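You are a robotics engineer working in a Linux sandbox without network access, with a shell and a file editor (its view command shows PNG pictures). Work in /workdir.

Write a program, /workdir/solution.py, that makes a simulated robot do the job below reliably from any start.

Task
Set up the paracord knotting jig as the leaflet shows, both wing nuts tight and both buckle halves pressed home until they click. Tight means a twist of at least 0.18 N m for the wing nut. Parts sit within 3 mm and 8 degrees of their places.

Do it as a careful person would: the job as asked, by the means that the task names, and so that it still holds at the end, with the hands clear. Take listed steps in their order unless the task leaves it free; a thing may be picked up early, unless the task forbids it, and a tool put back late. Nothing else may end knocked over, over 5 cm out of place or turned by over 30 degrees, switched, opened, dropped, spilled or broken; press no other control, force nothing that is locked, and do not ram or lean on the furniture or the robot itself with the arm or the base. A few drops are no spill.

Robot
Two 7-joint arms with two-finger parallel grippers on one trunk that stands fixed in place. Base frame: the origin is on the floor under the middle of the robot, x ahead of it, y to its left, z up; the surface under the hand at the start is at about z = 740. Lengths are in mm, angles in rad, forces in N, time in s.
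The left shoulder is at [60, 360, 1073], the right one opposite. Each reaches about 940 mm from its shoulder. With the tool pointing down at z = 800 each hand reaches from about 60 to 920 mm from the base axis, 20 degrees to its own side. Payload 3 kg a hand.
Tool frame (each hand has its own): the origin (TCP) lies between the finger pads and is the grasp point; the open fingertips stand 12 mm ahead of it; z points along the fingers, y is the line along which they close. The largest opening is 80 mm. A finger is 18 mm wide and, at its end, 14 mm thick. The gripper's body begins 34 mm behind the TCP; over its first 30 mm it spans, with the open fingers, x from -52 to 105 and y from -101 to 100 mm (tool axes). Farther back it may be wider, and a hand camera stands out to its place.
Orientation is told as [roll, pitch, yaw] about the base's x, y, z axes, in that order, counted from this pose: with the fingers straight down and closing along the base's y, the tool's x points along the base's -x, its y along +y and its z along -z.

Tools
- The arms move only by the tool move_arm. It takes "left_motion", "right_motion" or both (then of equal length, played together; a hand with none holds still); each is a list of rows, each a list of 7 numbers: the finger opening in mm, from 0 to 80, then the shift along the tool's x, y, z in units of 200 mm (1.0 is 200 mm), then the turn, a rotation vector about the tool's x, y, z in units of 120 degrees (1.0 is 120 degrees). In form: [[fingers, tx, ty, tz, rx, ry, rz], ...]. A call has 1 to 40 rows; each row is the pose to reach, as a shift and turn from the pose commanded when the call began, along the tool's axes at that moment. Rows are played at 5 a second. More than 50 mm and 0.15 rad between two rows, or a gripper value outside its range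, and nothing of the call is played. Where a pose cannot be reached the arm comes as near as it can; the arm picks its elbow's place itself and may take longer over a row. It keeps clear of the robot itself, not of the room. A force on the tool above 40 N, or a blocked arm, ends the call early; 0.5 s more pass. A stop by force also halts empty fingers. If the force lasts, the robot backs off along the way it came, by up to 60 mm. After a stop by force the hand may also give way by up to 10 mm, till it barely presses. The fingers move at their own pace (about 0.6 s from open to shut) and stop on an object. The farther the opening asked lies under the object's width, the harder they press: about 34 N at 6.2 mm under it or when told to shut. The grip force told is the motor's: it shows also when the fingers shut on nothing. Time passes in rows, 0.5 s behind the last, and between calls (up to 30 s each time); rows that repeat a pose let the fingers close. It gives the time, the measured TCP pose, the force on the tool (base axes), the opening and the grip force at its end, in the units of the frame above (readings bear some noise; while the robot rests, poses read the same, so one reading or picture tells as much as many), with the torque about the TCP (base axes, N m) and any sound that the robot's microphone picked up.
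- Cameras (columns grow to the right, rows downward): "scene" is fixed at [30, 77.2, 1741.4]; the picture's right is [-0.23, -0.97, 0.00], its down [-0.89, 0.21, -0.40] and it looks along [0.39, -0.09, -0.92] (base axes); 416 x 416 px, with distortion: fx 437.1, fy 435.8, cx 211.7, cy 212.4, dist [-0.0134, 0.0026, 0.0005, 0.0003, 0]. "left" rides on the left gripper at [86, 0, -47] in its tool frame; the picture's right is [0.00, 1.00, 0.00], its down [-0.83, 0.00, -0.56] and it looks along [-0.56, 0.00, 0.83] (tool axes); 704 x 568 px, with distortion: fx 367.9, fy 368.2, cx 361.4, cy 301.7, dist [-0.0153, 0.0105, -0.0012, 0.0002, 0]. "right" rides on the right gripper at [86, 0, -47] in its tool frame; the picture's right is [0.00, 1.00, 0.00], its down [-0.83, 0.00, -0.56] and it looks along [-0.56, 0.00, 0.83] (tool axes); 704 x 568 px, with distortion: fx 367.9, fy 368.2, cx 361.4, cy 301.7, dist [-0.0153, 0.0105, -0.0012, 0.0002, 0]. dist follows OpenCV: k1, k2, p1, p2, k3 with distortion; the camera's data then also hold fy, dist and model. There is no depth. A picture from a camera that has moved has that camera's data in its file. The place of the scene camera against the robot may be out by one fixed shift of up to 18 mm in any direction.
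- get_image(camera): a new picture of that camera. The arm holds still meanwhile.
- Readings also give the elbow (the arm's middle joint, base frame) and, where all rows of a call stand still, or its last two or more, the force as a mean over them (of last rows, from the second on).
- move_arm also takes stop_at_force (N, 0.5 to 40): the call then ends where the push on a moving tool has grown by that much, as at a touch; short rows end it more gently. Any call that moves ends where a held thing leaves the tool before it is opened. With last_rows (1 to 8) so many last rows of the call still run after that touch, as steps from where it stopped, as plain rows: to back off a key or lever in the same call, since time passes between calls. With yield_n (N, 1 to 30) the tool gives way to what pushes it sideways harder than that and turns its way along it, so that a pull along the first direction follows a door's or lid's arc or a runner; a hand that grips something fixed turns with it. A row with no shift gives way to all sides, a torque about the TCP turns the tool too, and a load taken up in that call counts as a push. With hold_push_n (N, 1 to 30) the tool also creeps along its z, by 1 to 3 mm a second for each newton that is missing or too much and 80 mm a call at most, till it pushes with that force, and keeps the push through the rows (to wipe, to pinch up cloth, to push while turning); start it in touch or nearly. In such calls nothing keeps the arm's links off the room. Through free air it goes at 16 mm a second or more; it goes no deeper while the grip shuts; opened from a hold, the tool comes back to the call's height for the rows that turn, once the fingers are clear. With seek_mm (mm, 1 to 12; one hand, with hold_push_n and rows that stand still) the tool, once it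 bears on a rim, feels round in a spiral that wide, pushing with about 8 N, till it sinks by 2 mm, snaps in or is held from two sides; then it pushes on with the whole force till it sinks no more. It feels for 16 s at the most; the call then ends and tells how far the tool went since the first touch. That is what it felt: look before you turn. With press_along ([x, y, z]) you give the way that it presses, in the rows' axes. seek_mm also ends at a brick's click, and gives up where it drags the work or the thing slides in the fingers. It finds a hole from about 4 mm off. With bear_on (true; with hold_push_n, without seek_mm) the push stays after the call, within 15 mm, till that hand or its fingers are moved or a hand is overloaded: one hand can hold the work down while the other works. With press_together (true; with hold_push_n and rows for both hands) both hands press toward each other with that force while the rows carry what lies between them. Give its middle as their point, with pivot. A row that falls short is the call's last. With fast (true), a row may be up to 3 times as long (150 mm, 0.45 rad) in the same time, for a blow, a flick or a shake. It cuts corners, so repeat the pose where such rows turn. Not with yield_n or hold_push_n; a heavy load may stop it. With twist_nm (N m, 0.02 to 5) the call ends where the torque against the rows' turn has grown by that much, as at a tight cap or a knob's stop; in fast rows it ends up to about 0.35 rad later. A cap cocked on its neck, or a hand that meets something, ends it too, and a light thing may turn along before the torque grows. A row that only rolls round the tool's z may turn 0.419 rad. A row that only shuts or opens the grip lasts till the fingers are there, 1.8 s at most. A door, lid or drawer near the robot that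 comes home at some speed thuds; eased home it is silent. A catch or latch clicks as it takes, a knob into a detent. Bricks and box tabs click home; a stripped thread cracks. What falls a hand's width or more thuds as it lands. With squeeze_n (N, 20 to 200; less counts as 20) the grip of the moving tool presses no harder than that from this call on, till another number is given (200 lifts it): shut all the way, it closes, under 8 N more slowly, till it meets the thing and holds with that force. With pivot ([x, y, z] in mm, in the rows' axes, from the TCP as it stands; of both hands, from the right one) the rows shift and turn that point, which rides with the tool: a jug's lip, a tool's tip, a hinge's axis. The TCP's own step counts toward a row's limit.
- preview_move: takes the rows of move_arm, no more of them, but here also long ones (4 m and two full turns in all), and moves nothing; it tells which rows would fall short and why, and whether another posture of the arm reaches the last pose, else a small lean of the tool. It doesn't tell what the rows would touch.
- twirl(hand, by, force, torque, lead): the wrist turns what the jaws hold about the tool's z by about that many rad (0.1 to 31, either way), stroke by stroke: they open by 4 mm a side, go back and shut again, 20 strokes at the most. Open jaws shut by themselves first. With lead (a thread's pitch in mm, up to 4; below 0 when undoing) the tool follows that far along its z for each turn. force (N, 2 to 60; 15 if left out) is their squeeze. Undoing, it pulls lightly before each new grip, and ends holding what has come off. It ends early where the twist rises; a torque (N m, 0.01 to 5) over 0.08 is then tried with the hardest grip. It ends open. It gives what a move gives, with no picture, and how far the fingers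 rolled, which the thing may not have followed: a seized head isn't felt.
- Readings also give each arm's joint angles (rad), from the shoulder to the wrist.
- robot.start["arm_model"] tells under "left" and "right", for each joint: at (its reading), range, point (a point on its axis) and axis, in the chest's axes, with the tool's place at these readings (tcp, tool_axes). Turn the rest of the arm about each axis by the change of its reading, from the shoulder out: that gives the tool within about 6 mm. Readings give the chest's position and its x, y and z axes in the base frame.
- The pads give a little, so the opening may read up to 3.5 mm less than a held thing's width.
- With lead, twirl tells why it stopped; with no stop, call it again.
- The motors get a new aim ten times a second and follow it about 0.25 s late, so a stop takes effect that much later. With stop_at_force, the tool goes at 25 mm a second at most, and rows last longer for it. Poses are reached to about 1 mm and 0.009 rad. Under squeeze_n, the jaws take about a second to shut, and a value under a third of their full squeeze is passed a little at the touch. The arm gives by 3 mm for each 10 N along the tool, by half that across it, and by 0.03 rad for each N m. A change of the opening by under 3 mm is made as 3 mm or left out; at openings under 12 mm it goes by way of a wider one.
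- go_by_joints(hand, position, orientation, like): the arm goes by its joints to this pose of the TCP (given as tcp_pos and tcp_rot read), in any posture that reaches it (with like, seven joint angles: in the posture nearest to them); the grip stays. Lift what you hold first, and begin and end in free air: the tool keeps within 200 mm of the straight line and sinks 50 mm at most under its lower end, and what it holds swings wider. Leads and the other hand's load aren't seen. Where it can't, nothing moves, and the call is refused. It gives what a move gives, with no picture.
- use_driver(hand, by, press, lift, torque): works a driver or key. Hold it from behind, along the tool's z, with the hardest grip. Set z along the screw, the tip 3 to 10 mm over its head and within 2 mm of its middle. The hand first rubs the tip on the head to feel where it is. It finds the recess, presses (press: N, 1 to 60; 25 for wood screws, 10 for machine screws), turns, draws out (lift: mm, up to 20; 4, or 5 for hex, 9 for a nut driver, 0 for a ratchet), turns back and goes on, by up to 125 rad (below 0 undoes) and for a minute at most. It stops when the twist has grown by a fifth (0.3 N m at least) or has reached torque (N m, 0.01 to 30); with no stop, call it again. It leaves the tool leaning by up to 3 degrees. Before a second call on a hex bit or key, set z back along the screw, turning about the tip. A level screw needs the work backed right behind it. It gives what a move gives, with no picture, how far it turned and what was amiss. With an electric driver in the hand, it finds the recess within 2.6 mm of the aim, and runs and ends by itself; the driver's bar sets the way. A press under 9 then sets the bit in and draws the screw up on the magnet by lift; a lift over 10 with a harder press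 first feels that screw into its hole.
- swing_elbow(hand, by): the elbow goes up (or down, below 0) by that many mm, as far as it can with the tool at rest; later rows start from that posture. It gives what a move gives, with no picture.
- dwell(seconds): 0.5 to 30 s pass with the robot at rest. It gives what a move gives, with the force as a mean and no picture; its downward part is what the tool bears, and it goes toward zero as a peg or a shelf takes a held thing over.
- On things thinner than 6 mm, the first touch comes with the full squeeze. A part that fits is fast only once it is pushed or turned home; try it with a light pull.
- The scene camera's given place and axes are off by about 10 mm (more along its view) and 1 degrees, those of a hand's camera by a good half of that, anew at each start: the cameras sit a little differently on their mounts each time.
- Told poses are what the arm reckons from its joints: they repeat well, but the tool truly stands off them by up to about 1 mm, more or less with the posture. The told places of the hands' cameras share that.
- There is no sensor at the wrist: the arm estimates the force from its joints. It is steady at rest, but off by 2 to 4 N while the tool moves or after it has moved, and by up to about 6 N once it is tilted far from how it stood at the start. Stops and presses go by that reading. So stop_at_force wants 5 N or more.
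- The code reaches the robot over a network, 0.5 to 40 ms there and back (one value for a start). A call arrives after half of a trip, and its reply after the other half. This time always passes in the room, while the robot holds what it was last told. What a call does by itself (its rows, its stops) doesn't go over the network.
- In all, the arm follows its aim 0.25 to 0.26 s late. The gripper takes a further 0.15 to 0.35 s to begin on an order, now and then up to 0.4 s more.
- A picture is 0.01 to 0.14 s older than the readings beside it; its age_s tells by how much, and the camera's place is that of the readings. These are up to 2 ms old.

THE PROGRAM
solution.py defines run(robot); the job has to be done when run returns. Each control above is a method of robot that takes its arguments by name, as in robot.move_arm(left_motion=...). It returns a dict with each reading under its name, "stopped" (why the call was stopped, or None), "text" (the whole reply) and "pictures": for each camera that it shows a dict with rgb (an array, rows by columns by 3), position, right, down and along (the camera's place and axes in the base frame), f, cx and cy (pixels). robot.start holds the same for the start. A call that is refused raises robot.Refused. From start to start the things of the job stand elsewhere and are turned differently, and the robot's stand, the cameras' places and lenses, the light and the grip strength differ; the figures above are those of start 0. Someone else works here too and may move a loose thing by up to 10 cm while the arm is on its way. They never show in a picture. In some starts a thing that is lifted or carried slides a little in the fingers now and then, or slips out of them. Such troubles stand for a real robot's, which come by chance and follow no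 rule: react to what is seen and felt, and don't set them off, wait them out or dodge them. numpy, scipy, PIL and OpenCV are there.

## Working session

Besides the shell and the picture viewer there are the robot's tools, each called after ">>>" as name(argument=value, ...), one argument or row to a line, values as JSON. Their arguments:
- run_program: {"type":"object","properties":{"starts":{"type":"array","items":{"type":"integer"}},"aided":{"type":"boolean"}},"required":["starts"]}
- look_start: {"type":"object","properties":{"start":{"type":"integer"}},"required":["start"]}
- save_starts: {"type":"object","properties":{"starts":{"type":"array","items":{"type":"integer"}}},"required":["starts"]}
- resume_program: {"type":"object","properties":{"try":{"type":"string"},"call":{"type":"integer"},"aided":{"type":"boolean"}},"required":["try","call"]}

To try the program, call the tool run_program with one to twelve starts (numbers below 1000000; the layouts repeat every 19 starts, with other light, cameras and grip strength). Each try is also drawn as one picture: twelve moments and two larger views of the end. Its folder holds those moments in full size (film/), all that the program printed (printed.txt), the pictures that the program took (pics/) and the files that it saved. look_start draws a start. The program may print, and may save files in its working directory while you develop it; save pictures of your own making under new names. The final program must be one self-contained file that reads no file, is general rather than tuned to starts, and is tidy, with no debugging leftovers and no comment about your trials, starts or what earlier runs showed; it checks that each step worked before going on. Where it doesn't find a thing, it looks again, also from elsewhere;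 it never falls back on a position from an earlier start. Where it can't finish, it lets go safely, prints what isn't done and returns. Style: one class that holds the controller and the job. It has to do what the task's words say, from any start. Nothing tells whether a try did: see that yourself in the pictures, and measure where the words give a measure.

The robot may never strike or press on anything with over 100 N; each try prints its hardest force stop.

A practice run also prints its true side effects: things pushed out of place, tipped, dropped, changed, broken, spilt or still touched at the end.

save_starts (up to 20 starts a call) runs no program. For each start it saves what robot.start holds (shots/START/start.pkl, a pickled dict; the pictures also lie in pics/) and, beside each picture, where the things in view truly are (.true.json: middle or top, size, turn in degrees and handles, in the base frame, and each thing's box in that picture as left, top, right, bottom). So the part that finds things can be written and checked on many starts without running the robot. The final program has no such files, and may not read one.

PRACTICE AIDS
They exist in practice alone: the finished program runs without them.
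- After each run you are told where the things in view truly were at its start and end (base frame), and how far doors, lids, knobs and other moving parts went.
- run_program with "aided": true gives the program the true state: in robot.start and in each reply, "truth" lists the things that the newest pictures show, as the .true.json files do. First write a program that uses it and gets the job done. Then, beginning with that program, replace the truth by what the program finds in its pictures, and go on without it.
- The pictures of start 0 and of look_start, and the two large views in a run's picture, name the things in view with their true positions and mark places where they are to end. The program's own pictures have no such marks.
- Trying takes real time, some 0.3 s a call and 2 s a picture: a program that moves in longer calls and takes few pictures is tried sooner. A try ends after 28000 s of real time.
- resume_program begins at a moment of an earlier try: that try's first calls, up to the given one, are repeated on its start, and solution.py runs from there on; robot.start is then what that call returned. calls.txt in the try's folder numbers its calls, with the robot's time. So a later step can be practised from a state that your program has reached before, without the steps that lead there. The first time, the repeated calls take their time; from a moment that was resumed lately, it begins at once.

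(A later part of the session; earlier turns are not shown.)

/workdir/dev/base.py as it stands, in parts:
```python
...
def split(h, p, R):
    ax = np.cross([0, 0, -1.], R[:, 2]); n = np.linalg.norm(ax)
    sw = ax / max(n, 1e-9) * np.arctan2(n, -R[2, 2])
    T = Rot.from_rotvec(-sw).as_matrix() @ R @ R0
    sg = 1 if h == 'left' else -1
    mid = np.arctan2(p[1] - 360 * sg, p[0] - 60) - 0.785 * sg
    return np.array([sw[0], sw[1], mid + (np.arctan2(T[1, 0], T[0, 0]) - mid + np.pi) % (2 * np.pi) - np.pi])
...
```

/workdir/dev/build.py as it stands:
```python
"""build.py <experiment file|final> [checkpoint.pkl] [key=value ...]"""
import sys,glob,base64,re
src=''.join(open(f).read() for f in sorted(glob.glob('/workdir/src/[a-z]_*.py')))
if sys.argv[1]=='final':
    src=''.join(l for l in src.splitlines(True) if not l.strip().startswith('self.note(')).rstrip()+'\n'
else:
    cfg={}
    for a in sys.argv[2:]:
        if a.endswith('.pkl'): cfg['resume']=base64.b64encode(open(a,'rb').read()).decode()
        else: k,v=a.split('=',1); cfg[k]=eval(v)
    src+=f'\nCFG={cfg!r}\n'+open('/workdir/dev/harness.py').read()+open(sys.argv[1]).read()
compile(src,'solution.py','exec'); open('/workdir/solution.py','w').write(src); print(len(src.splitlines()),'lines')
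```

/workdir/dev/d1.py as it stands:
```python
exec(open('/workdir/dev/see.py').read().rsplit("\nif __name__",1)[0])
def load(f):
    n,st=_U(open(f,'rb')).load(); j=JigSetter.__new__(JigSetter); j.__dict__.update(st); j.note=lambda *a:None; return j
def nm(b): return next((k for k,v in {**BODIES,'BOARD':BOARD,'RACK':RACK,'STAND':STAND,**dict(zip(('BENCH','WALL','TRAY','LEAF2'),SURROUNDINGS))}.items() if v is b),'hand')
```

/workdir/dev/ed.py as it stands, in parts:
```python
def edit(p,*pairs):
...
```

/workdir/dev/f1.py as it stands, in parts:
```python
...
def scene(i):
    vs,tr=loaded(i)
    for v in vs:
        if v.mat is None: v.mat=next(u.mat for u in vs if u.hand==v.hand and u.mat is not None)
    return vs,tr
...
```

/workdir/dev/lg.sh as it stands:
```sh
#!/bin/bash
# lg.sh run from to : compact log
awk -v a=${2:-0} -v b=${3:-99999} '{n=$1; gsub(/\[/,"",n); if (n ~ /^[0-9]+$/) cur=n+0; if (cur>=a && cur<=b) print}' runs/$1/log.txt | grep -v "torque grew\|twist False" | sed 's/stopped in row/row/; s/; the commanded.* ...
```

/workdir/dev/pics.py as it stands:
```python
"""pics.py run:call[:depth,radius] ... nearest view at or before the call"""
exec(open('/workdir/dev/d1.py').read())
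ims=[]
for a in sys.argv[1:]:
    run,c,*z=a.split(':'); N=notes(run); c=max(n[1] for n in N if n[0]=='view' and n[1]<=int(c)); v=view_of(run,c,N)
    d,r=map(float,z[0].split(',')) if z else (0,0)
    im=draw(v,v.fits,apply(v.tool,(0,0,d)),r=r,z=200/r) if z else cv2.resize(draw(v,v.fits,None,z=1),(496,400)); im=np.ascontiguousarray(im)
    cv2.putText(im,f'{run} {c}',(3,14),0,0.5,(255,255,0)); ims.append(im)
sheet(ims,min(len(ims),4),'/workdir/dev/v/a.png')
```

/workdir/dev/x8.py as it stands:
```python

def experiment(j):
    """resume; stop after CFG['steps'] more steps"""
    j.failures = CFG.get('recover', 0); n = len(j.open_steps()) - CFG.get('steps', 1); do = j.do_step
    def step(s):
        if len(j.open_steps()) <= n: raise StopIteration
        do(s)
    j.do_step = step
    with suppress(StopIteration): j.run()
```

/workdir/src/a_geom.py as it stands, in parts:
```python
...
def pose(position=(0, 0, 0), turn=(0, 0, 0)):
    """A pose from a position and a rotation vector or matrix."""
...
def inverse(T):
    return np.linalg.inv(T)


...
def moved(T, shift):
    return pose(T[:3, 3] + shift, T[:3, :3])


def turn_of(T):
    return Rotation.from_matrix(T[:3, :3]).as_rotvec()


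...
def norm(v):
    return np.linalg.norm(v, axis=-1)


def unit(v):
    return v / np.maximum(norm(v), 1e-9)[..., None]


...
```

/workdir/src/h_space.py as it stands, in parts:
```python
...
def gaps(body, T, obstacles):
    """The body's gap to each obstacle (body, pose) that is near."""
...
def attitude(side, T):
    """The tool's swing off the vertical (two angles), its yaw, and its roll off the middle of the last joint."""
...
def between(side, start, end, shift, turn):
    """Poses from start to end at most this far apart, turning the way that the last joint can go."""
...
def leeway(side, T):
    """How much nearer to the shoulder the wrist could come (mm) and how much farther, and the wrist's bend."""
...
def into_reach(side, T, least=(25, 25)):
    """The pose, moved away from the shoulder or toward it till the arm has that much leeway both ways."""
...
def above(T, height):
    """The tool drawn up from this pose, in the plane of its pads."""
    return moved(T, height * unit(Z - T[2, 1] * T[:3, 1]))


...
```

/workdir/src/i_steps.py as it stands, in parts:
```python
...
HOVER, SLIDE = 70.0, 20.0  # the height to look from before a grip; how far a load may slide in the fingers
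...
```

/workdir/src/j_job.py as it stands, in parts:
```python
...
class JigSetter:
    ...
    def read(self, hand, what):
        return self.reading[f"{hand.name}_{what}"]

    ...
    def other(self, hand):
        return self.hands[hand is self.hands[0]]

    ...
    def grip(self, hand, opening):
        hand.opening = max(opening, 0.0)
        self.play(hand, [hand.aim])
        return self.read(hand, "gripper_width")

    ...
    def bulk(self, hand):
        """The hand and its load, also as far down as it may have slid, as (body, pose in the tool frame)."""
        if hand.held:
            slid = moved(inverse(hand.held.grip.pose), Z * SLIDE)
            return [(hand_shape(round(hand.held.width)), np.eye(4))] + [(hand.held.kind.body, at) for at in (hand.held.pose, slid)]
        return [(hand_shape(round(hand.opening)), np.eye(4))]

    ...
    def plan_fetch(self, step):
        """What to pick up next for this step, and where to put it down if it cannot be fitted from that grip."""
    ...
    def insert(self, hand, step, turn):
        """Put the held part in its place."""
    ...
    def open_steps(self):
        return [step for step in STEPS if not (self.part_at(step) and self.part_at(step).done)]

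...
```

```bash
cd /workdir && cat dev/ed.py && python - <<'E'
import sys; sys.path.insert(0,'dev')
from ed import edit
edit('j_job',('''        """These poses as the rows of a call."""
        rows = [[np.clip(hand.opening, 0, 80), *D[:3, 3] / 200, *turn_of(D) / np.radians(120)] for D in inverse(hand.aim) @ poses]
        return''','''        """These poses as the rows of a call. The turn runs on past a half turn without a jump."""
        rows, turn = [], np.zeros(3)
        for D in inverse(hand.aim) @ poses:
            turn = min(turn_of(D), turn_of(D) - 2 * np.pi * unit(turn_of(D)), key=lambda option: norm(option - turn))
            rows.append([np.clip(hand.opening, 0, 80), *D[:3, 3] / 200, *turn / np.radians(120)])
        return'''))
E
python dev/build.py dev/x8.py runs/047_start76/ck60.pkl steps=1 verbose=1
cat > dev/t32.py <<'E'
exec(open('/workdir/dev/d1.py').read())
run,ck=sys.argv[1].split(':'); j=load(f'/workdir/runs/{run}/ck{ck}.pkl')
p=j.plan_fetch(j.open_steps()[0]); hand=p.hand
print(hand.name,p.cost,p.grip.lean,p.opening,hand.aim[:3,3],j.other(hand).aim[:3,3], j.scene.leaflet[:3,3])
j.other(hand).aim=j.other(hand).home
hand.opening=min(hand.opening,p.opening)
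goal=above(p.part.pose@p.turn@p.grip.pose,HOVER)
print(goal[:3,3],leeway(hand.side,goal),attitude(hand.side,goal),attitude(hand.side,hand.aim))
start, idle, side = hand.aim, j.other(hand), hand.side
obstacles = j.obstacles() + [(body, idle.aim @ at) for body, at in j.bulk(idle)]
room = lambda T: min(gaps(body, T @ at, obstacles).min() for body, at in j.bulk(hand))
who = lambda T: min((min(gaps(body, T @ at, [o]).min() for body, at in j.bulk(hand)),nm(o[0])) for o in obstacles)
ends = [(T[:2, 3], room(T) - 1, np.array(leeway(side, T)[:2]) - 1) for T in (start, goal)]
print(ends, who(goal))
wanted = lambda T: min(18, *(gap + 0.1 * norm(T[:2, 3] - place) for place, gap, _ in ends))
least = lambda T: np.min([(25, 10), *(spare + 0.2 * norm(T[:2, 3] - place) for place, _, spare in ends)], axis=0)
ways, (front, middle) = [[start, goal]], j.scene.leaflet[:2, 3]
for aside, back, rise in product((0, 60), (0, 80, 160, -80), (0, 30, 60, 100, 150)):
    first, last = (moved(T, Y * aside * np.sign(T[1, 3] - middle) * (T[0, 3] > front)) for T in (start, goal))
    up, over = (moved(T, Z * (max(start[2, 3], goal[2, 3]) + rise - T[2, 3])) for T in (first, last))
    x = max(up[0, 3], over[0, 3]) - back
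    across = [moved(T, X * (x - T[0, 3]) * (back < 0 or x < T[0, 3])) for T in (up, over)]
    way=[start, first, up, *across, over, last, goal]
    poses = [into_reach(side, T, least(T)) for a, b in zip(way, way[1:]) if not np.allclose(a, b) for T in between(side, a, b, 33, 0.135)]
    bad=[T for T in poses if room(T)<wanted(T)]
    if rise in (0,100): print(aside,back,rise,len(bad),[(T[:3,3].round(),round(who(T)[0]),who(T)[1],round(wanted(T))) for T in bad[:1]+bad[-1:]])
E
export OMP_NUM_THREADS=1 OPENBLAS_NUM_THREADS=1; python dev/t32.py 047_start76:557
```

```text
def edit(p,*pairs):
    p='/workdir/src/'+p+'.py' if '/' not in p else p
    s=open(p).read()
    for a,b in pairs:
        if isinstance(a,tuple): a=s[s.index(a[0]):s.index(a[1],s.index(a[0]))] if a[1] else s[s.index(a[0]):]
        assert s.count(a)==1,(s.count(a),a)
        s=s.replace(a,b)
    open(p,'w').write(s)
2015 lines
right 10.37033011929876 0.35 50.0 [537.5  82.6 876. ] [ 320.  500. 1050.] [648.3  -26.17 740.  ]
[ 666.89 -274.05  826.06] (np.float64(220.72602423732985), np.float64(176.7658309603421), np.float64(0.6536301211866493)) (array([0.35, 0.05, 1.71]), np.float64(0.7836475033542927)) (array([-0.  , -0.01, -0.01]), np.float64(-1.5378908421499404))
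[(array([537.5,  82.6]), np.float64(98.0), array([243.26, 144.61])), (array([ 666.89, -274.05]), np.float64(9.524999776414347), array([219.73, 175.77]))] (np.float64(10.524999776414347), 'STAND')
0 0 0 6 [(array([ 627., -164.,  876.]), 16, 'STAND', 18), (array([ 667., -274.,  851.]), 8, 'STAND', 10)]
0 0 100 2 [(array([ 667., -274.,  886.]), 8, 'STAND', 10), (array([ 667., -274.,  856.]), 8, 'STAND', 10)]
0 80 0 2 [(array([ 667., -274.,  876.]), 7, 'STAND', 10), (array([ 667., -274.,  851.]), 8, 'STAND', 10)]
0 80 100 2 [(array([ 667., -274.,  886.]), 8, 'STAND', 10), (array([ 667., -274.,  856.]), 8, 'STAND', 10)]
0 160 0 2 [(array([ 667., -274.,  876.]), 7, 'STAND', 10), (array([ 667., -274.,  851.]), 8, 'STAND', 10)]
0 160 100 2 [(array([ 667., -274.,  886.]), 8, 'STAND', 10), (array([ 667., -274.,  856.]), 8, 'STAND', 10)]
0 -80 0 19 [(array([712.,  79., 876.]), -1, 'STAND', 18), (array([ 667., -274.,  851.]), 8, 'STAND', 10)]
0 -80 100 14 [(array([747.,   0., 976.]), 7, 'STAND', 18), (array([ 667., -274.,  856.]), 8, 'STAND', 10)]
60 0 0 4 [(array([ 630., -215.,  876.]), 11, 'STAND', 16), (array([ 667., -334.,  826.]), -1, 'fid', 16)]
60 0 100 1 [(array([ 667., -334.,  826.]), -1, 'fid', 16), (array([ 667., -334.,  826.]), -1, 'fid', 16)]
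60 80 0 2 [(array([ 667., -334.,  851.]), 14, 'fid', 16), (array([ 667., -334.,  826.]), -1, 'fid', 16)]
60 80 100 1 [(array([ 667., -334.,  826.]), -1, 'fid', 16), (array([ 667., -334.,  826.]), -1, 'fid', 16)]
60 160 0 2 [(array([ 667., -334.,  851.]), 14, 'fid', 16), (array([ 667., -334.,  826.]), -1, 'fid', 16)]
60 160 100 1 [(array([ 667., -334.,  826.]), -1, 'fid', 16), (array([ 667., -334.,  826.]), -1, 'fid', 16)]
60 -80 0 18 [(array([712.,  79., 876.]), -1, 'STAND', 18), (array([ 667., -334.,  826.]), -1, 'fid', 16)]
60 -80 100 14 [(array([745.,  18., 976.]), 16, 'STAND', 18), (array([ 667., -334.,  826.]), -1, 'fid', 16)]
```

>>> resume_program(
  try="047_start76",
  call=60,
)

```text
start 76: the program ran to its end; ended at 97 s after 20 calls; force stops 0; side effects: none; picture: runs/048_start76/film.png
truly, at the start (base frame, mm): jig board middle [560.0, -25.0, 772.0], turned -90.0 degrees; red end block middle [354.0, 149.0, 763.0], turned 40.0 degrees; nylon collar middle [442.0, 92.0, 744.0], turned 72.0 degrees; blue end block middle [413.0, -186.0, 764.0], turned 4.0 degrees; nylon collar middle [332.0, 57.0, 744.0], turned 97.0 degrees; rod block middle [450.0, 14.0, 758.0], turned -136.0 degrees; knotting rod middle [585.0, 307.0, 792.0], turned -85.0 degrees; cord peg middle [365.0, 291.0, 760.0], turned 89.0 degrees; knotting rod middle [589.0, 259.0, 792.0], turned -85.0 degrees; cord peg middle [565.0, 360.0, 760.0], turned -7.0 degrees; knotting rod middle [535.0, 303.0, 792.0], turned -85.0 degrees; cord peg middle [449.0, 190.0, 760.0], turned -49.0 degrees; knotting rod middle [539.0, 255.0, 792.0], turned -85.0 degrees; cord peg middle [345.0, -116.0, 760.0], turned 5.0 degrees; core ball middle [352.0, -338.0, 754.0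], turned -83.0 degrees; rod spacer middle [403.0, -102.0, 745.0], turned 164.0 degrees
truly, at the end (base frame, mm): jig board middle [560.0, -25.0, 772.0], turned -90.0 degrees; red end block middle [538.0, 122.0, 783.0], turned -90.0 degrees; nylon collar middle [442.0, 92.0, 744.0], turned 72.0 degrees; blue end block middle [413.0, -186.0, 764.0], turned 4.0 degrees; nylon collar middle [332.0, 57.0, 744.0], turned 97.0 degrees; rod block middle [450.0, 14.0, 758.0], turned -136.0 degrees; knotting rod middle [585.0, 307.0, 792.0], turned -85.0 degrees; cord peg middle [365.0, 291.0, 760.0], turned 89.0 degrees; knotting rod middle [589.0, 259.0, 792.0], turned -85.0 degrees; cord peg middle [565.0, 360.0, 760.0], turned -7.0 degrees; knotting rod middle [535.0, 303.0, 792.0], turned -85.0 degrees; cord peg middle [449.0, 190.0, 760.0], turned -49.0 degrees; knotting rod middle [539.0, 255.0, 792.0], turned -85.0 degrees; cord peg middle [345.0, -116.0, 760.0], turned 5.0 degrees; core ball middle [352.0, -338.0, 754.0], turned -83.0 degrees; rod spacer middle [403.0, -102.0, 745.0], turned 164.0 degrees
  60    0.0 == 0 red block
  60    0.0 plan red block [355. 149. 740.] right cost 2.05 lean 0.00 yaw 3.84
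  73   85.3 load 0.68 [-0.26 -0.07  0.07] [-0.1  0.2  0. ] 0.2
  75   90.1 mouth False 39.31
  76   93.8 lower 0.11 [-0.92 -0.13 -0.11]
  80   97.3 shows 0.78 0.97 [-0.  -0.1 -0.1] [ 0.1 -0.4  0.1]
```

```bash
cd /workdir && python - <<'E'
import sys; sys.path.insert(0,'dev')
from ed import edit
edit('j_job',('''        """The lowest way to the goal on which the hand and its load clear everything."""''','''        """The lowest way to the goal on which the hand and its load clear everything; a tight one is taken slowly."""'''),
('''        for way in ways if room(goal) > -1 - SLIDE / 2 * bool(hand.held) else []:
            poses = [into_reach(side, T, least(T)) for a, b in zip(way, way[1:]) if not np.allclose(a, b)
                     for T in between(side, a, b, 33, 0.135)]
            if all(room(T) >= wanted(T) for T in poses):''','''        for share, way in product((1.0, 0.45), ways if room(goal) > -1 - SLIDE / 2 * bool(hand.held) else []):
            poses = [into_reach(side, T, least(T)) for a, b in zip(way, way[1:]) if not np.allclose(a, b)
                     for T in between(side, a, b, 33 * share, 0.135 * share)]
            if all(room(T) >= min(wanted(T), share * wanted(T)) for T in poses):'''))
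E
dev/lg.sh 047_start92 0 330 170 | head -70; cat src/c_view.py | sed -n 1,184p
```

```text
 6 6.7 found 0.73 0.46 [797.88 21.65 740. ]
 60 62.7 stock [710. 25.] 2 red80 blu68 rod77 spa73 bal69 col69 col66 ora76 pur64 peg64 peg62 peg58 peg54 fid85 rod64 rod57 rod54 rod50 win71 win63 MISSING []
 60 62.7 == 0 red block
 60 62.7 plan red block [511. 131. 740.] left cost 2.85 lean 0.00 yaw -1.07
 76 115.8 load 0.68 [0.07 0.02 -0.36] [-0.2 0.1 -0.1] -0.3
 78 121.2 mouth False 39.12
 79 124.9 lower -0.58 [-0.11 0. 0.58]
 83 128.5 shows 0.78 0.97 [0.6 0.2 0.3] [0.2 -0.1 -0.3]
 83 128.5 == 1 blue block
 83 128.5 plan blue block [519. -91. 740.] right cost 1.23 lean 0.00 yaw 1.81
 99 150.8 load 0.81 [-0.15 0.01 -1.03] [0. 0.2 -0. ] 0.2
 101 155.4 mouth False 39.76
 102 158.7 lower 0.06 [-0.55 0.34 -0.06]
 106 162.3 shows 0.8 0.99 [0.6 0.3 0.1] [-0.1 -0.3 -0.1]
 106 162.3 == 2 collar
 106 162.3 plan collar [595. -63. 740.] left cost 3.34 lean 0.00 yaw -0.00
 113 177.2 confirm 0.24 [0.59 -0.44] True
 113 177.2 plan collar [485. -223. 740.] left cost 4.62 lean 0.00 yaw -1.31
 126 203.4 load 0.72 [-0.52 -0. 0.17] [-0. 0.1 0. ] 0.5
 128 208.0 mouth False 13.01
 129 209.8 lower 0.41 [0.02 0.04 -0.41]
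 133 212.9 shows 0.86 1.0 [0. -0.6 0.5] [0.2 0. -0. ]
 133 212.9 == 3 collar
Trouble: the collar was not found
 174 257.8 place collar 0.1 [3.12 2.51 10. ]
 174 257.8 stock [710. 25.] 2 rod77 spa78 bal72 col75 ora72 pur62 peg65 peg63 peg59 peg58 fid84 rod57 rod57 rod56 rod56 win64 win53 MISSING []
 174 257.8 == 3 collar
 174 257.8 plan collar [595. -63. 740.] right cost 2.87 lean 0.00 yaw -0.00
 178 290.5 confirm 0.27 [0.19 -0.21] True
 178 290.5 plan collar [720. -30. 782.] right cost 5.09 lean 0.18 yaw 0.51
 182 302.7 confirm 0.16 [-3.25 -1.16] True
Trouble: the collar was not found
 223 356.8 place collar 0.1 [4.88 -4.6 0. ]
 223 356.8 stock [710. 25.] 2 rod79 spa74 bal76 col74 ora76 pur66 peg68 peg58 peg53 peg51 fid82 rod63 rod55 rod54 rod53 win65 win47 MISSING []
 223 356.8 == 3 collar
 223 356.8 plan collar [595. -63. 740.] right cost 2.87 lean 0.00 yaw -0.00
 227 389.2 confirm 0.28 [0.42 -0.06] True
 227 389.2 plan collar [720. -30. 781.] right cost 5.06 lean 0.18 yaw -0.00
 231 401.1 confirm 0.16 [-2.9 -2.13] True
Trouble: the collar was not found
 272 452.4 place collar 0.12 [4.87 -5.8 0. ]
 272 452.4 stock [710. 25.] 2 rod80 spa79 bal73 col74 ora76 pur63 peg64 peg59 peg57 fid86 rod60 rod58 rod55 rod54 win63 win48 peg58 MISSING []
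 272 452.4 == 3 collar
 272 452.4 plan collar [595. -63. 740.] right cost 2.87 lean 0.00 yaw -0.00
 276 485.1 confirm 0.28 [0.31 -0.27] True
 276 485.1 plan collar [745. -84. 768.] right cost 4.82 lean 0.18 yaw -0.00
 280 496.8 confirm 0.04 [0.11 4.78] True
Trouble: the collar was not found
 321 549.5 place collar 0.15 [5.13 -2.93 2. ]
 321 549.5 stock [710. 25.] 2 rod80 spa73 bal76 col73 ora73 pur61 peg67 peg56 peg55 peg55 fid84 rod55 rod54 rod53 rod52 win67 win53 MISSING []
 321 549.5 == 3 collar
 321 549.5 plan collar [595. -64. 740.] right cost 2.87 lean 0.00 yaw -0.00
 325 582.0 confirm 0.27 [0.11 0.16] True
Trouble: the collar was not found
# ---------------------------------------------------------------- pictures and edge fitting

def told_pose(picture):
    u, _, v = np.linalg.svd(np.column_stack([picture[key] for key in ("right", "down", "along")]))
    return pose(picture["position"], u @ v)


def make_view(picture, told, mount=np.eye(4)):
    """A picture freed of distortion, with its camera's pose; mount corrects the told pose."""
    rgb = np.asarray(picture["rgb"], np.float32)
    lens = np.array([[picture["f"], 0, picture["cx"]], [0, picture.get("fy", picture["f"]), picture["cy"]], [0, 0, 1]])
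    maps = cv2.initUndistortRectifyMap(lens, np.array(picture.get("dist", [0.0] * 5)), None, lens, rgb.shape[1::-1], 5)
    image = cv2.remap(rgb, *maps, cv2.INTER_CUBIC, borderMode=cv2.BORDER_REPLICATE).clip(0, 255)
    return Record(image=image, told=told, camera=told @ mount, lens=lens, focal=lens.diagonal()[:2],
                  blockers=[], masks={}, fields={})


def behind(view, blockers):
    """The same view, with these (body, pose) in the way."""
    return changed(view, blockers=blockers, masks={})


def project(view, points):
    local = apply(inverse(view.camera), points)
    return local[..., :2] / np.maximum(local[..., 2:], 1.0) * view.focal + view.lens[:2, 2]


def sample(image, pixels):
    grid = np.asarray(pixels, np.float32).reshape(len(pixels), -1, 2)
    values = cv2.remap(image, grid, None, cv2.INTER_LINEAR, borderMode=cv2.BORDER_REPLICATE)
    return values.reshape(*np.shape(pixels)[:-1], -1)


def in_sight(view, points, border=4):
    pixels = project(view, points)
    seen = (pixels > border).all(1) & (pixels < np.array(view.image.shape[1::-1]) - 1 - border).all(1)
    for body, T in view.blockers:
        if seen.any():
            seen[seen] = ~hidden(body, T, points[seen], view.camera[:3, 3])
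    return seen


def outline(view, body, T):
    """The body's edge points that show in the view, or None; share is the part not cut off or covered."""
    eye = view.camera[:3, 3]
    sight = unit(apply(inverse(T), eye) - body.points)
    first, second = (body.first * sight).sum(1), (body.second * sight).sum(1)
    rim = (first > 0) != (second > 0)
    facing = np.minimum(first, second) > 0.12
    index = np.flatnonzero(rim | facing & (body.crease | body.mark))
    index = index[~hidden(body, T, apply(T, body.points[index]), eye)]
    points = apply(T, body.points[index])
    tangent = project(view, points + 0.5 * body.along[index] @ T[:3, :3].T) - project(view, points)
    length = 2 * norm(tangent) * norm(points - eye) / view.focal[0]
    weight = body.weight[index] * np.minimum(length, 1) * np.where(rim | body.mark, 1.0, 0.4)[index]
    seen = in_sight(view, points)
    if seen.sum() < 8:
        return None
    tangent = unit(tangent[seen])
    return Record(points=points[seen], pixels=project(view, points[seen]), tangent=tangent, weight=weight[seen],
                  normal=tangent[:, ::-1] * [1, -1], share=weight[seen].sum() / weight.sum())


def stress_colour(values):
    """Changes of colour count more than changes of brightness, which shadows make too."""
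    return 1.5 * values - values.mean(-1, keepdims=True)


def find_edges(view, line, reach):
    """For each outline point the offset (px) of the best edge along its normal, and that edge's strength."""
    steps = np.arange(-reach - 1.5, reach + 1.6, 0.5)
    spots = (line.pixels[:, None, None] + steps[:, None, None] * line.normal[:, None, None]
             + np.array([-1.0, 0.0, 1.0])[:, None] * line.tangent[:, None, None])
    profile = sample(view.image, spots).mean(2)
    slope = profile[:, 3:] + profile[:, 2:-1] - profile[:, 1:-2] - profile[:, :-3]
    strength = norm(stress_colour(slope / (profile.mean(1, keepdims=True) + 12))) / 2
    left, middle, right = strength[:, :-2], strength[:, 1:-1], strength[:, 2:]
    at = (steps[2:-3] + steps[3:-2]) / 2
    peaks = np.where((middle >= left) & (middle > right), middle, 0.0)
    best = np.argmax(peaks / (peaks + 0.25) * np.exp(-0.5 * (at / reach) ** 2), axis=1)
    a, b, c, peak = (v[np.arange(len(best)), best] for v in (left, middle, right, peaks))
    return at[best] + np.clip(0.25 * (a - c) / np.minimum(a - 2 * b + c, -1e-6), -0.25, 0.25), peak


def pixel_rates(view, line, T):
    """How far each outline point moves along its normal (px) per mm and rad of the frame T."""
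    local = apply(inverse(view.camera), line.points)
    scaled = line.normal * view.focal / local[:, 2:]
    push = np.column_stack([scaled, -(scaled * local[:, :2]).sum(1) / local[:, 2]]) @ view.camera[:3, :3].T
    return np.hstack([push @ T[:3, :3], np.cross(line.points - T[:3, 3], push) @ T[:3, :3]])


def edge_trust(offset, strength, reach):
    return strength ** 2 / (strength ** 2 + 0.12 ** 2) / (1 + (offset / (0.3 * reach)) ** 2)


def support(view, body, T):
    """The part of the outline that lies on edges of the picture, and the part that is in sight."""
    line = outline(view, body, T)
    if line is None:
        return 0.0, 0.0
    offset, strength = find_edges(view, line, 2)
    hits = strength ** 2 / (strength ** 2 + 0.1 ** 2) * np.exp(-0.5 * (offset / 0.8) ** 2)
    return np.average(hits, weights=line.weight), line.share


def refine(views, body, T, frame, slack, reaches=(4, 3, 2, 1.5, 1.5)):
    """Fit the pose to the edges. It may shift and turn in the given frame by about slack (3 mm, 3 rad)."""
    slack, state = np.asarray(slack, float), np.zeros(6)
    held = inverse(frame) @ T
    for reach in reaches:
        now = frame @ pose(state[:3], state[3:])
        found = [(v, line) for v in views if (line := outline(v, body, now @ held))]
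        if not found:
            break
        rates = np.vstack([pixel_rates(v, line, now) for v, line in found]) * slack
        offset, strength = np.hstack([find_edges(v, line, reach) for v, line in found])
        weight = np.hstack([line.weight for _, line in found])
        step, drift = np.zeros(6), state / np.maximum(slack, 1e-9)
        for width in (2.0, 1.3, 1.0):
            trust = weight * edge_trust(offset - rates @ step, strength, reach * width)
            step = np.linalg.solve(rates.T * trust @ rates + np.eye(6), rates.T @ (trust * offset) - drift)
        state += step * slack
    return frame @ pose(state[:3], state[3:]) @ held


def firmness(view, body, T):
    """How firmly the edges in the view hold the pose: the inverse of its covariance, in its own axes."""
    line = outline(view, body, T)
    if line is None:
        return np.zeros((6, 6))
    rates = pixel_rates(view, line, T)
    return rates.T * (line.weight * edge_trust(*find_edges(view, line, 1.5), 1.5)) @ rates


def edge_field(view, blur):
    """Per pixel the three entries of the colour gradient's tensor."""
    if blur not in view.fields:
        smooth = stress_colour(np.log(cv2.GaussianBlur(view.image, (0, 0), blur) + 12))
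        gx, gy = (cv2.Sobel(smooth, cv2.CV_32F, *d) * (0.25 * blur) for d in ((1, 0), (0, 1)))
        view.fields[blur] = np.dstack([(gx * gx).sum(2), (gx * gy).sum(2), (gy * gy).sum(2)])
    return view.fields[blur]


def edge_response(view, pixels, normals, blur):
    """How clearly an edge runs through each pixel at right angles to its normal, from 0 to 1."""
    xx, xy, yy = np.moveaxis(sample(edge_field(view, blur), pixels), -1, 0)
    nx, ny = np.moveaxis(normals, -1, 0)
    across = np.maximum(xx * nx * nx + 2 * xy * nx * ny + yy * ny * ny, 0)
    edge = np.maximum(np.sqrt(across) - np.sqrt(np.maximum(xx + yy - across, 0)), 0)
    return edge / (edge + 0.2)


def glance(view, body, rotations, positions, blur):
    """A quick measure of support for many poses at once."""
    sight = unit(((view.camera[:3, 3] - positions)[:, None] @ rotations) - body.points)
    first, second = (body.first * sight).sum(2), (body.second * sight).sum(2)
    weight = np.where((first > 0) != (second > 0), 1, (np.minimum(first, second) > 0.12) * np.maximum(body.mark, 0.4 * body.crease))
    pixels, ahead = (project(view, points @ rotations.transpose(0, 2, 1) + positions[:, None])
                     for points in (body.points, body.points + body.along))
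    edges = edge_response(view, pixels, unit(ahead - pixels)[..., ::-1] * [1, -1], blur)
    edges = np.where(sample(clear_mask(view), pixels)[..., 0] > 0.5, edges, 0.1)
    return (edges * weight).sum(1) / (weight.sum(1) + 2)


def sweep(view, body, poses, span, axes=(X, Y), blur=1.2):
    """Slide each pose by up to span along two axes; gives (score, pose) of its best place, best first."""
    results = []
    for T in poses:
        line = outline(view, body, T)
        if line is None:
            continue
        keep = slice(None, None, 1 + len(line.points) // 160)
        points, pixels = line.points[keep], line.pixels[keep]
        step = 1.3 * blur * norm(T[:3, 3] - view.camera[:3, 3]) / view.focal[0]
        ticks = np.arange(-int(span / step), int(span / step) + 1) * step
        shifts = np.array([(a, b) for a in ticks for b in ticks])
        rates = np.stack([project(view, points + axis) - pixels for axis in axes], 1)
        edges = edge_response(view, pixels[:, None] + shifts @ rates, line.normal[keep, None], blur)
        scores = np.average(edges, axis=0, weights=line.weight[keep])
        results.append((scores.max(), moved(T, shifts[scores.argmax()] @ np.array(axes))))
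    return sorted(results, key=lambda r: -r[0])
```

```bash
cd /workdir && export OMP_NUM_THREADS=1 OPENBLAS_NUM_THREADS=1; cat dev/see.py; cat src/f_colour.py src/g_find.py
```

```text
"""see.py run call[:x,y,r] ... : pictures of a run (turned upright), with the fitted outlines"""
exec(open('/workdir/dev/lib.py').read()); CFG={}
exec(open('/workdir/dev/harness.py').read())
def notes(run): return _U(open(glob.glob(f'/workdir/runs/{run}*/notes.pkl')[0],'rb')).load()
def view_of(run,call,N=None):
    N=N or notes(run); n=next(n for n in N if n[0]=='view' and n[1]==call)
    V=[m[1] for m in N if m[0]=='view' and m[2]==n[2]]; f=sorted(glob.glob(f'/workdir/runs/{run}*/pics/*_{n[2]}.png'),key=lambda f:int(f.split('/')[-1].split('_')[0]))[V.index(call)-len(V)]; J=json.load(open(f[:-3]+'json')); J['rgb']=cv2.imread(f)[:,:,::-1]
    v=make_view(J,n[4]); v.camera=n[5]; v.tool=n[3]; v.opening=n[6]; v.blockers=[(finger_cover(round(n[6])),n[3])]; v.mat=mat_colour(v.image); v.hand=n[2]
    v.fits=[(BOARD if k=='board' else BODIES[k],T) for m in N if m[0]=='fit' and m[1]==call for k,T in m[2]]
    return v
if __name__=='__main__':
    run=sys.argv[1]; N=notes(run); ims=[]
    for a in sys.argv[2:]:
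        c,*z=a.split(':'); raw=c.endswith('r'); v=view_of(run,int(c.rstrip('r')),N); it=[] if raw else v.fits
        if z:
            d,r=map(float,z[0].split(',')); im=draw(v,it,apply(v.tool,(0,0,d)),r=r,z=250/r)
        else: im=draw(v,it,None,z=1)
        cv2.putText(im,a,(3,14),0,0.5,(255,255,0)); ims.append(im)
    sheet(ims,min(len(ims),4 if ims[0].shape[1]<600 else 3),'/workdir/dev/v/a.png')
# ---------------------------------------------------------------- colours, as logarithms against the green mat

TONES = {  # ranges of brightness, red over green and blue over green
    "mat": [(-9, 9), (-0.25, 0.28), (-0.25, 0.2)],
    "red": [(-9, 9), (1.15, 9), (-9, 0.45)],
    "blue": [(-9, 9), (-9, 0.5), (0.45, 9)],
    "purple": [(-9, 9), (0.55, 9), (0.5, 9)],
    "yellow": [(-9, 9), (0.15, 1.2), (-9, -0.52)],
    "green": [(-9, 9), (-9, 0.15), (-9, -0.35)],
    "white": [(0.7, 9), (0.36, 0.76), (0.05, 0.42)],
    "steel": [(-0.3, 9), (0.36, 0.76), (0.05, 0.42)],
    "black": [(-9, 0.25), (0.33, 0.76), (0.08, 0.45)],
    "light wood": [(0.4, 9), (0.6, 1.05), (-0.5, -0.08)],
    "dark wood": [(-9, 0.62), (0.7, 1.2), (-0.45, 0.12)],
}
PALE_TONES = {"white", "steel"}  # they look alike, and like the ruler on the board
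DULL_TONES = ("white", "steel", "black", "dark wood")  # the room around the mat has these too


def alike(kind, other):
    return kind.tone == other.tone or {kind.tone, other.tone} <= PALE_TONES


def mat_colour(image):
    """The mat's mean colour, or None where too little of it shows."""
    red, green, blue = np.moveaxis(image[::3, ::3], -1, 0)
    mat = (green > 1.3 * red) & (green > 1.1 * blue) & (green < 1.9 * blue) & (green > 25)
    return np.median(image[::3, ::3][mat], axis=0) if mat.mean() > 0.04 else None


def tone_mask(view, tone):
    if "log" not in view.fields:
        log = np.log((cv2.GaussianBlur(view.image, (0, 0), 0.8) + 2) / (view.mat + 2))
        view.fields["log"] = np.dstack([log.mean(2), log[..., 0] - log[..., 1], log[..., 2] - log[..., 1]])
    if tone not in view.fields:
        low, high = np.array(TONES[tone]).T
        view.fields[tone] = ((view.fields["log"] > low) & (view.fields["log"] < high)).all(2).astype(np.float32)
    return view.fields[tone]


# ---------------------------------------------------------------- finding things

def clear_mask(view):
    """Where nothing that is known blocks the view."""
    if len(view.blockers) not in view.masks:
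        mask = view.masks[len(view.blockers)] = np.ones(view.image.shape[:2], np.float32)
        for body, T in view.blockers:
            for piece in body.pieces:
                pixels = project(view, apply(T, piece)).clip(-3000, 3000).astype(np.int32)
                cv2.fillConvexPoly(mask, cv2.convexHull(pixels), 0.0)
        mask[[0, -1]] = mask[:, [0, -1]] = 0
    return view.masks[len(view.blockers)]


def make_grid(low, high, step):
    xs, ys = (np.arange(a, b, step) for a, b in zip(low, high))
    return Record(places=np.dstack(np.meshgrid(xs, ys)), step=step, size=(len(xs), len(ys)))


def tone_map(views, tone, grid, z):
    """For each grid place at level z: the share of the views that show the tone there, and how many views show it."""
    votes, seen = np.zeros((2, *grid.size[::-1]), np.float32)
    for view in views:
        back = inverse(view.camera)
        warp = view.lens @ np.column_stack([back[:3, :2] * grid.step, apply(back, [*grid.places[0, 0], z])])
        depth = apply(back, np.dstack([grid.places, np.full(votes.shape, z)]))[..., 2] if warp[2, :2].any() else 1
        shown, clear = (cv2.warpPerspective(mask, warp, grid.size, flags=cv2.INTER_LINEAR | cv2.WARP_INVERSE_MAP)
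                        for mask in (tone_mask(view, tone), clear_mask(view)))
        votes += shown * clear * (depth > 0)
        seen += clear * (depth > 0)
    return votes / np.maximum(seen, 0.5), seen


def inside(T, half, places):
    """Which places lie over the rectangle with this pose and half size."""
    return (abs((places[..., :2] - T[:2, 3]) @ T[:2, :2]) < half).all(-1)


def patch_scores(share, grid, size, band, yaw):
    """Weighs a turned rectangle against the two fullest of the four bands along its sides."""
    reach = int((norm(np.array(size)) / 2 + 1.5 * band) / grid.step) + 1
    places = np.dstack(np.meshgrid(*[np.arange(-reach, reach + 1) * grid.step] * 2))
    x, y = np.array(size) / 2
    zones = [((0, 0), (x, y))] + [((sign * (x + band), 0), (band / 2, y)) for sign in (1, -1)] \
        + [((0, sign * (y + band)), (x, band / 2)) for sign in (1, -1)]
    kernels = [inside(flat(0, 0, 0, yaw) @ flat(*middle, 0), half, places).astype(np.float32) for middle, half in zones]
    inner, *sides = (cv2.filter2D(share, -1, kernel / kernel.sum(), borderType=0) for kernel in kernels)
    return inner - np.sort(sides, axis=0)[2:].mean(0)


def find_patches(share, grid, size, band, yaws, count, allowed=1.0):
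    """The best places (score, x, y, yaw) for a rectangle of one tone, each at least its width from the others."""
    scores = np.array([patch_scores(share, grid, size, band, yaw) for yaw in yaws])
    best, found = scores.max(0) * allowed, []
    for _ in range(count):
        at = np.unravel_index(best.argmax(), best.shape)
        found.append((best[at], *grid.places[at], yaws[scores[:, at[0], at[1]].argmax()]))
        best[inside(flat(*found[-1][1:3], 0, found[-1][3]), np.maximum(size, 13) * 0.9, grid.places)] = 0
    return found


def find_mat(views, grid, z):
    """The pose and half size of the mat on the bench."""
    mat = cv2.morphologyEx((tone_map(views, "mat", grid, z)[0] > 0.6).astype(np.uint8), cv2.MORPH_OPEN, np.ones((3, 3)))
    _, labels, stats, _ = cv2.connectedComponentsWithStats(mat)
    large = 1 + np.flatnonzero(stats[1:, cv2.CC_STAT_AREA] > 0.1 * stats[1:, cv2.CC_STAT_AREA].max())
    middle, size, angle = cv2.minAreaRect(grid.places[np.isin(labels, large)].astype(np.float32))
    return flat(*middle, z, np.radians(angle)), np.array(size) / 2


def backing(views, body, T):
    """How well the edges of all views bear out the pose."""
    hits, shares = np.array([support(view, body, T) for view in views]).T
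    return (hits * shares).sum() / max(shares.sum(), 0.8)


def find_slabs(views, body, tone, grid, z, size):
    """The board or the racks: (backing, pose) of the likeliest places, best first."""
    share, seen = tone_map(views, tone, grid, z)
    share = np.where(seen > 0.5, (share + 1 - tone_map(views, "mat", grid, z)[0]) / 2, 0.4).astype(np.float32)
    results = []
    for _, x, y, yaw in find_patches(share, grid, size, 14, np.arange(45) * np.pi / 45, 4):
        view = max(views, key=lambda v: support(v, body, flat(x, y, z, yaw))[1])
        fits = []
        for turn in (0, np.pi):
            tries = sweep(view, body, [flat(x, y, z, yaw + turn + d) for d in np.arange(-3, 4) * 0.02], 14, blur=1.5)
            fits += [refine(views, body, T, T, [4, 4, 0, 0, 0, 0.03]) for _, T in tries[:1]]
        results += sorted([(backing(views, body, T), T) for T in fits], key=lambda r: -r[0])[:1]
    return sorted(results, key=lambda r: -r[0])


def find_leaflet(views, board):
    """The leaflet's pose, from the part of the mat behind the board that its stand covers."""
    grid = make_grid(board[:2, 3] + (40, -400), board[:2, 3] + (300, 400), 3)
    covered = (tone_map(views, "mat", grid, TABLE)[0] < 0.1).astype(np.float32)
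    guesses = [flat(x, y, TABLE, yaw) @ pose((-50, 0, 0))
               for _, x, y, yaw in find_patches(covered, grid, (100, 424), 12, np.arange(-10, 11) * 0.02, 3)]
    views = [behind(view, view.blockers + [(BOARD, moved(board, 3 * X))]) for view in views]
    tries = [guesses[0] @ flat(0, 0, 0, angle) for angle in np.arange(-4, 5) * 0.02]
    guesses += [T for view in views[:2] for _, T in sweep(view, LEAFLET, tries, 70, blur=2.0)[:1]]
    fits = [refine(views, LEAFLET, T, T, [5, 8, 0, 0, 0, 0.02], (8, 6, 4, 3, 2)) for T in guesses]
    return max(fits, key=lambda T: backing(views, LEAFLET, T))


def likeness(views, kind, way, T):
    """How much the views show a part of this kind at this pose: by its edges and by its colour."""
    points, shown, seen = apply(T, way.core), 0.0, 0.0
    for view in views:
        pixels = project(view, points)
        clear = sample(clear_mask(view), pixels)
        shown += (sample(tone_mask(view, kind.tone), pixels) * clear).sum()
        seen += max(clear.sum(), 0.5 * in_sight(view, points).sum())
    return backing(views, way.body, T) * min(1.0, 0.3 + 2 * shown / max(seen, 1))


def lay(views, kind, way, ground, yaws, span):
    """The best fit of a part that rests this way near this spot of ground, turned by one of the yaws."""
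    poses = [pose(ground[:3, 3], Z * yaw) @ pose(turn=ground[:3, :3]) @ way.pose for yaw in yaws]
    shown = lambda view: in_sight(view, apply(poses[0], way.core)).mean()
    views = [view for view in views if shown(view) > 0.3]
    best = Record(kind=kind, score=0.0, pose=poses[0], way=way)
    for view in sorted(views, key=lambda v: norm(v.camera[:3, 3] - ground[:3, 3]) / shown(v) ** 2)[:2]:
        for _, T in sweep(view, way.body, poses, span)[:2]:
            middle = pose(apply(T, way.core).mean(0))
            T = refine(views, way.body, T, middle, [3, 3, 0, 0, 0, 0.1 * (way.period > 0)], (3, 2, 1.5, 1.5))
            score = likeness(views, kind, way, T)
            if score > best.score:
                best.score, best.pose = score, T
    return best


def fit_freely(views, kind, way, seed):
    """The best fit of a part near the seed, at any height and slant. A swarm of poses closes in on its colour and edges."""
    near = seed + 20 * np.vstack([np.eye(3), -np.eye(3)])
    views = sorted(views, key=lambda view: -in_sight(view, near).mean() / norm(view.camera[:3, 3] - seed))[:4]
    aways = [cv2.distanceTransform((tone_mask(view, kind.tone) * clear_mask(view) < 0.5).astype(np.uint8), cv2.DIST_L2, 3)
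             for view in views]
    random, centred, size = np.random.default_rng(0), moved(way.pose, -Z * way.size[2] / 2), way.size.max()
    sketch = only(kind.body, random.choice(len(kind.body.points), 100 if kind.period else 250, replace=False))
    free = np.array([1, 1, 1, way.upright or kind.period > 0, 1, way.period > 0])
    states = np.r_[seed, 0, 0, 0] + free * random.normal(0, [size / 4, size / 4, 10, 0.2, 0.3, 9], (3000, 6))
    for width in 8 * 0.83 ** np.arange(13):
        frames = Rotation.from_euler("xyz", states[:, 3:]).as_matrix()
        rotations, positions = frames @ centred[:3, :3], frames @ centred[:3, 3] + states[:, :3]
        cloud = way.skin @ rotations.transpose(0, 2, 1) + positions[:, None]
        scores = np.minimum(cloud[..., 2].min(1) - TABLE, 0) / 10
        for view, away in zip(views, aways):
            pixels = project(view, cloud)
            colour = np.maximum(np.exp(-sample(away, pixels) / max(width, 2)), 0.4 - sample(clear_mask(view), pixels)).mean((1, 2))
            scores += (0.3 + colour) * (0.2 + glance(view, sketch, rotations, positions, max(round(width / 2), 1.2)))
        best = states[np.argsort(-scores)[:50]]
        scatter = free * random.normal(0, 0.6 * width, (600, 6)) / np.repeat([1, size / 2], 3)
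        states = np.vstack([best, np.repeat(best, 12, 0) + scatter])
    fits, middle = [], pose(best[0, :3], Rotation.from_euler("xyz", best[0, 3:]).as_matrix())
    for yaw in (0, np.pi):
        frame = middle @ flat(0, 0, 0, yaw)
        T = refine(views, way.body, frame @ centred, frame, free * np.repeat([3, 0.08], 3), (5, 4, 3, 3, 2, 1.5))
        fits.append(Record(kind=kind, score=likeness(views, kind, way, T), pose=T, way=way))
    return max(fits, key=lambda fit: fit.score)


def telling(kind, grid, scene):
    """Where the kind's tone means something."""
    return inside(scene.mat, scene.mat_half + 6, grid.places) | (kind.tone not in DULL_TONES)


def find_strays(views, kind, grid, scene, region, others):
    """Fits of parts that may have landed on top of something or lean against it."""
    others = [other for other in others if alike(kind, other.kind)]
    views = [behind(view, view.blockers + [(other.kind.body, other.pose) for other in others]) for view in views]
    region = clear_of(others, grid, region & telling(kind, grid, scene))
    seeds = [np.minimum(place, (np.inf, np.inf, TABLE + 35)) for lost, place in scene.last_seen if lost is kind][-3:]
    levels = TABLE + np.arange(4, 125, 6.0)
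    maps = (tone_map(views, kind.tone, grid, z) for z in levels)
    volume = gaussian_filter([share * np.minimum(seen, 3) * region for share, seen in maps], (0.7, 2, 2))
    for _ in range(5):
        level, row, column = np.unravel_index(volume.argmax(), volume.shape)
        if volume[level, row, column] > 0.25:
            seeds.append(np.r_[grid.places[row, column], levels[level]])
        volume[:, norm(grid.places - grid.places[row, column]) < 30] = 0
    fits = [fit_freely(views, kind, way, seed) for seed in seeds for way in (kind.standing, kind.lying) if way]
    level = lambda fit: (fit.pose @ inverse(fit.way.pose))[2, 2] > (0.8 if fit.way.upright else 0.5)
    return [changed(fit, score=fit.score - 0.06) for fit in fits if level(fit) and not overlaps(fit, others)]


def find_candidates(views, kind, way, grid, scene, region, count, thorough):
    """Fits of parts that lie this way in the region: on the table, on or in a rack, or on the board."""
    on_racks = np.any([inside(T, RACK_HALF, grid.places) for T in scene.racks], axis=0)
    on_board = inside(scene.board, BOARD_HALF, grid.places)
    top, spots = scene.board[2, 3], []
    levels = [(top - BOARD_HEIGHT, ~on_racks & ~on_board), (top, on_racks | on_board & thorough)]
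    for z, allowed in [(top, on_racks)] if way.seat else levels:
        share = tone_map(views, kind.tone, grid, z + way.level)[0] * telling(kind, grid, scene)
        yaws = np.arange(0, min(way.period, np.pi), np.pi / 12) if way.period else [0.0]
        if (share * allowed * region).any():
            patches = find_patches(share, grid, way.size[:2] * 0.95, 8, yaws, count, allowed & region)
            spots += [(*patch, z) for patch in patches if patch[0] > 0.08]
    spots = [spot[1:] for spot in sorted(spots, reverse=True)[:count] if spot[0] > 0.3 * max(spots)[0] or thorough]
    holes = [apply(T, (*hole, 0)) for T in scene.racks for hole in RACK_HOLES.get(kind.name, []) if way.seat]
    spots += [(x, y, 0, z) for x, y, z in holes if region[norm(grid.places - (x, y)) < 3].any()]
    turns = np.arange(0, way.period, min(0.17, 7 / norm(way.size[:2]))) if way.period else np.zeros(1)
    return [lay(views, kind, way, flat(x, y, z, yaw), turns, 6 + 0.14 * max(way.size[:2])) for x, y, yaw, z in spots]


def covers(body, T, places, margin):
    """Which places lie under the body, or within the margin of it."""
    sides = ConvexHull(apply(T, np.vstack(body.pieces))[:, :2]).equations
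    return (places[..., :2] @ sides[:, :2].T + sides[:, 2]).max(-1) < margin


def overlaps(part, others):
    """Whether the part takes up much the same ground as one of the others."""
    core = apply(part.pose, part.way.core)
    return any(covers(other.kind.body, other.pose, core, 1).mean() > 0.3 for other in others)


def clear_of(parts, grid, region):
    """The region without the ground that these parts take up."""
    for part in parts:
        region = region & ~covers(part.kind.body, part.pose, grid.places, 3)
    return region


def distinct(fits, least):
    """The best of the fits that reach this score, without those that show the same part again."""
    chosen = []
    for fit in sorted(fits, key=lambda fit: -fit.score):
        if fit.score > least and not overlaps(fit, chosen):
            chosen.append(fit)
    return chosen


def find_parts(views, kind, count, grid, scene, region, others, thorough):
    """Fits of parts of one kind that lie flat in the region, clear of the others; count of them are wanted."""
    region, fits = clear_of(others, grid, region), []
    for way in kind.rests:
        found = find_candidates(views, kind, way, grid, scene, region, count + 2 + 4 * thorough, thorough)
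        fits += [fit for fit in found if not overlaps(fit, others)]
        if len(distinct(fits, 0.5)) >= count and way.seat and not thorough:
            break
    return fits
```

```bash
cd /workdir && export OMP_NUM_THREADS=1 OPENBLAS_NUM_THREADS=1; python dev/pics.py 047_start92:113 047_start92:178 047_start92:113:70,40 047_start92:178:70,40
```

```text
(no output)
```

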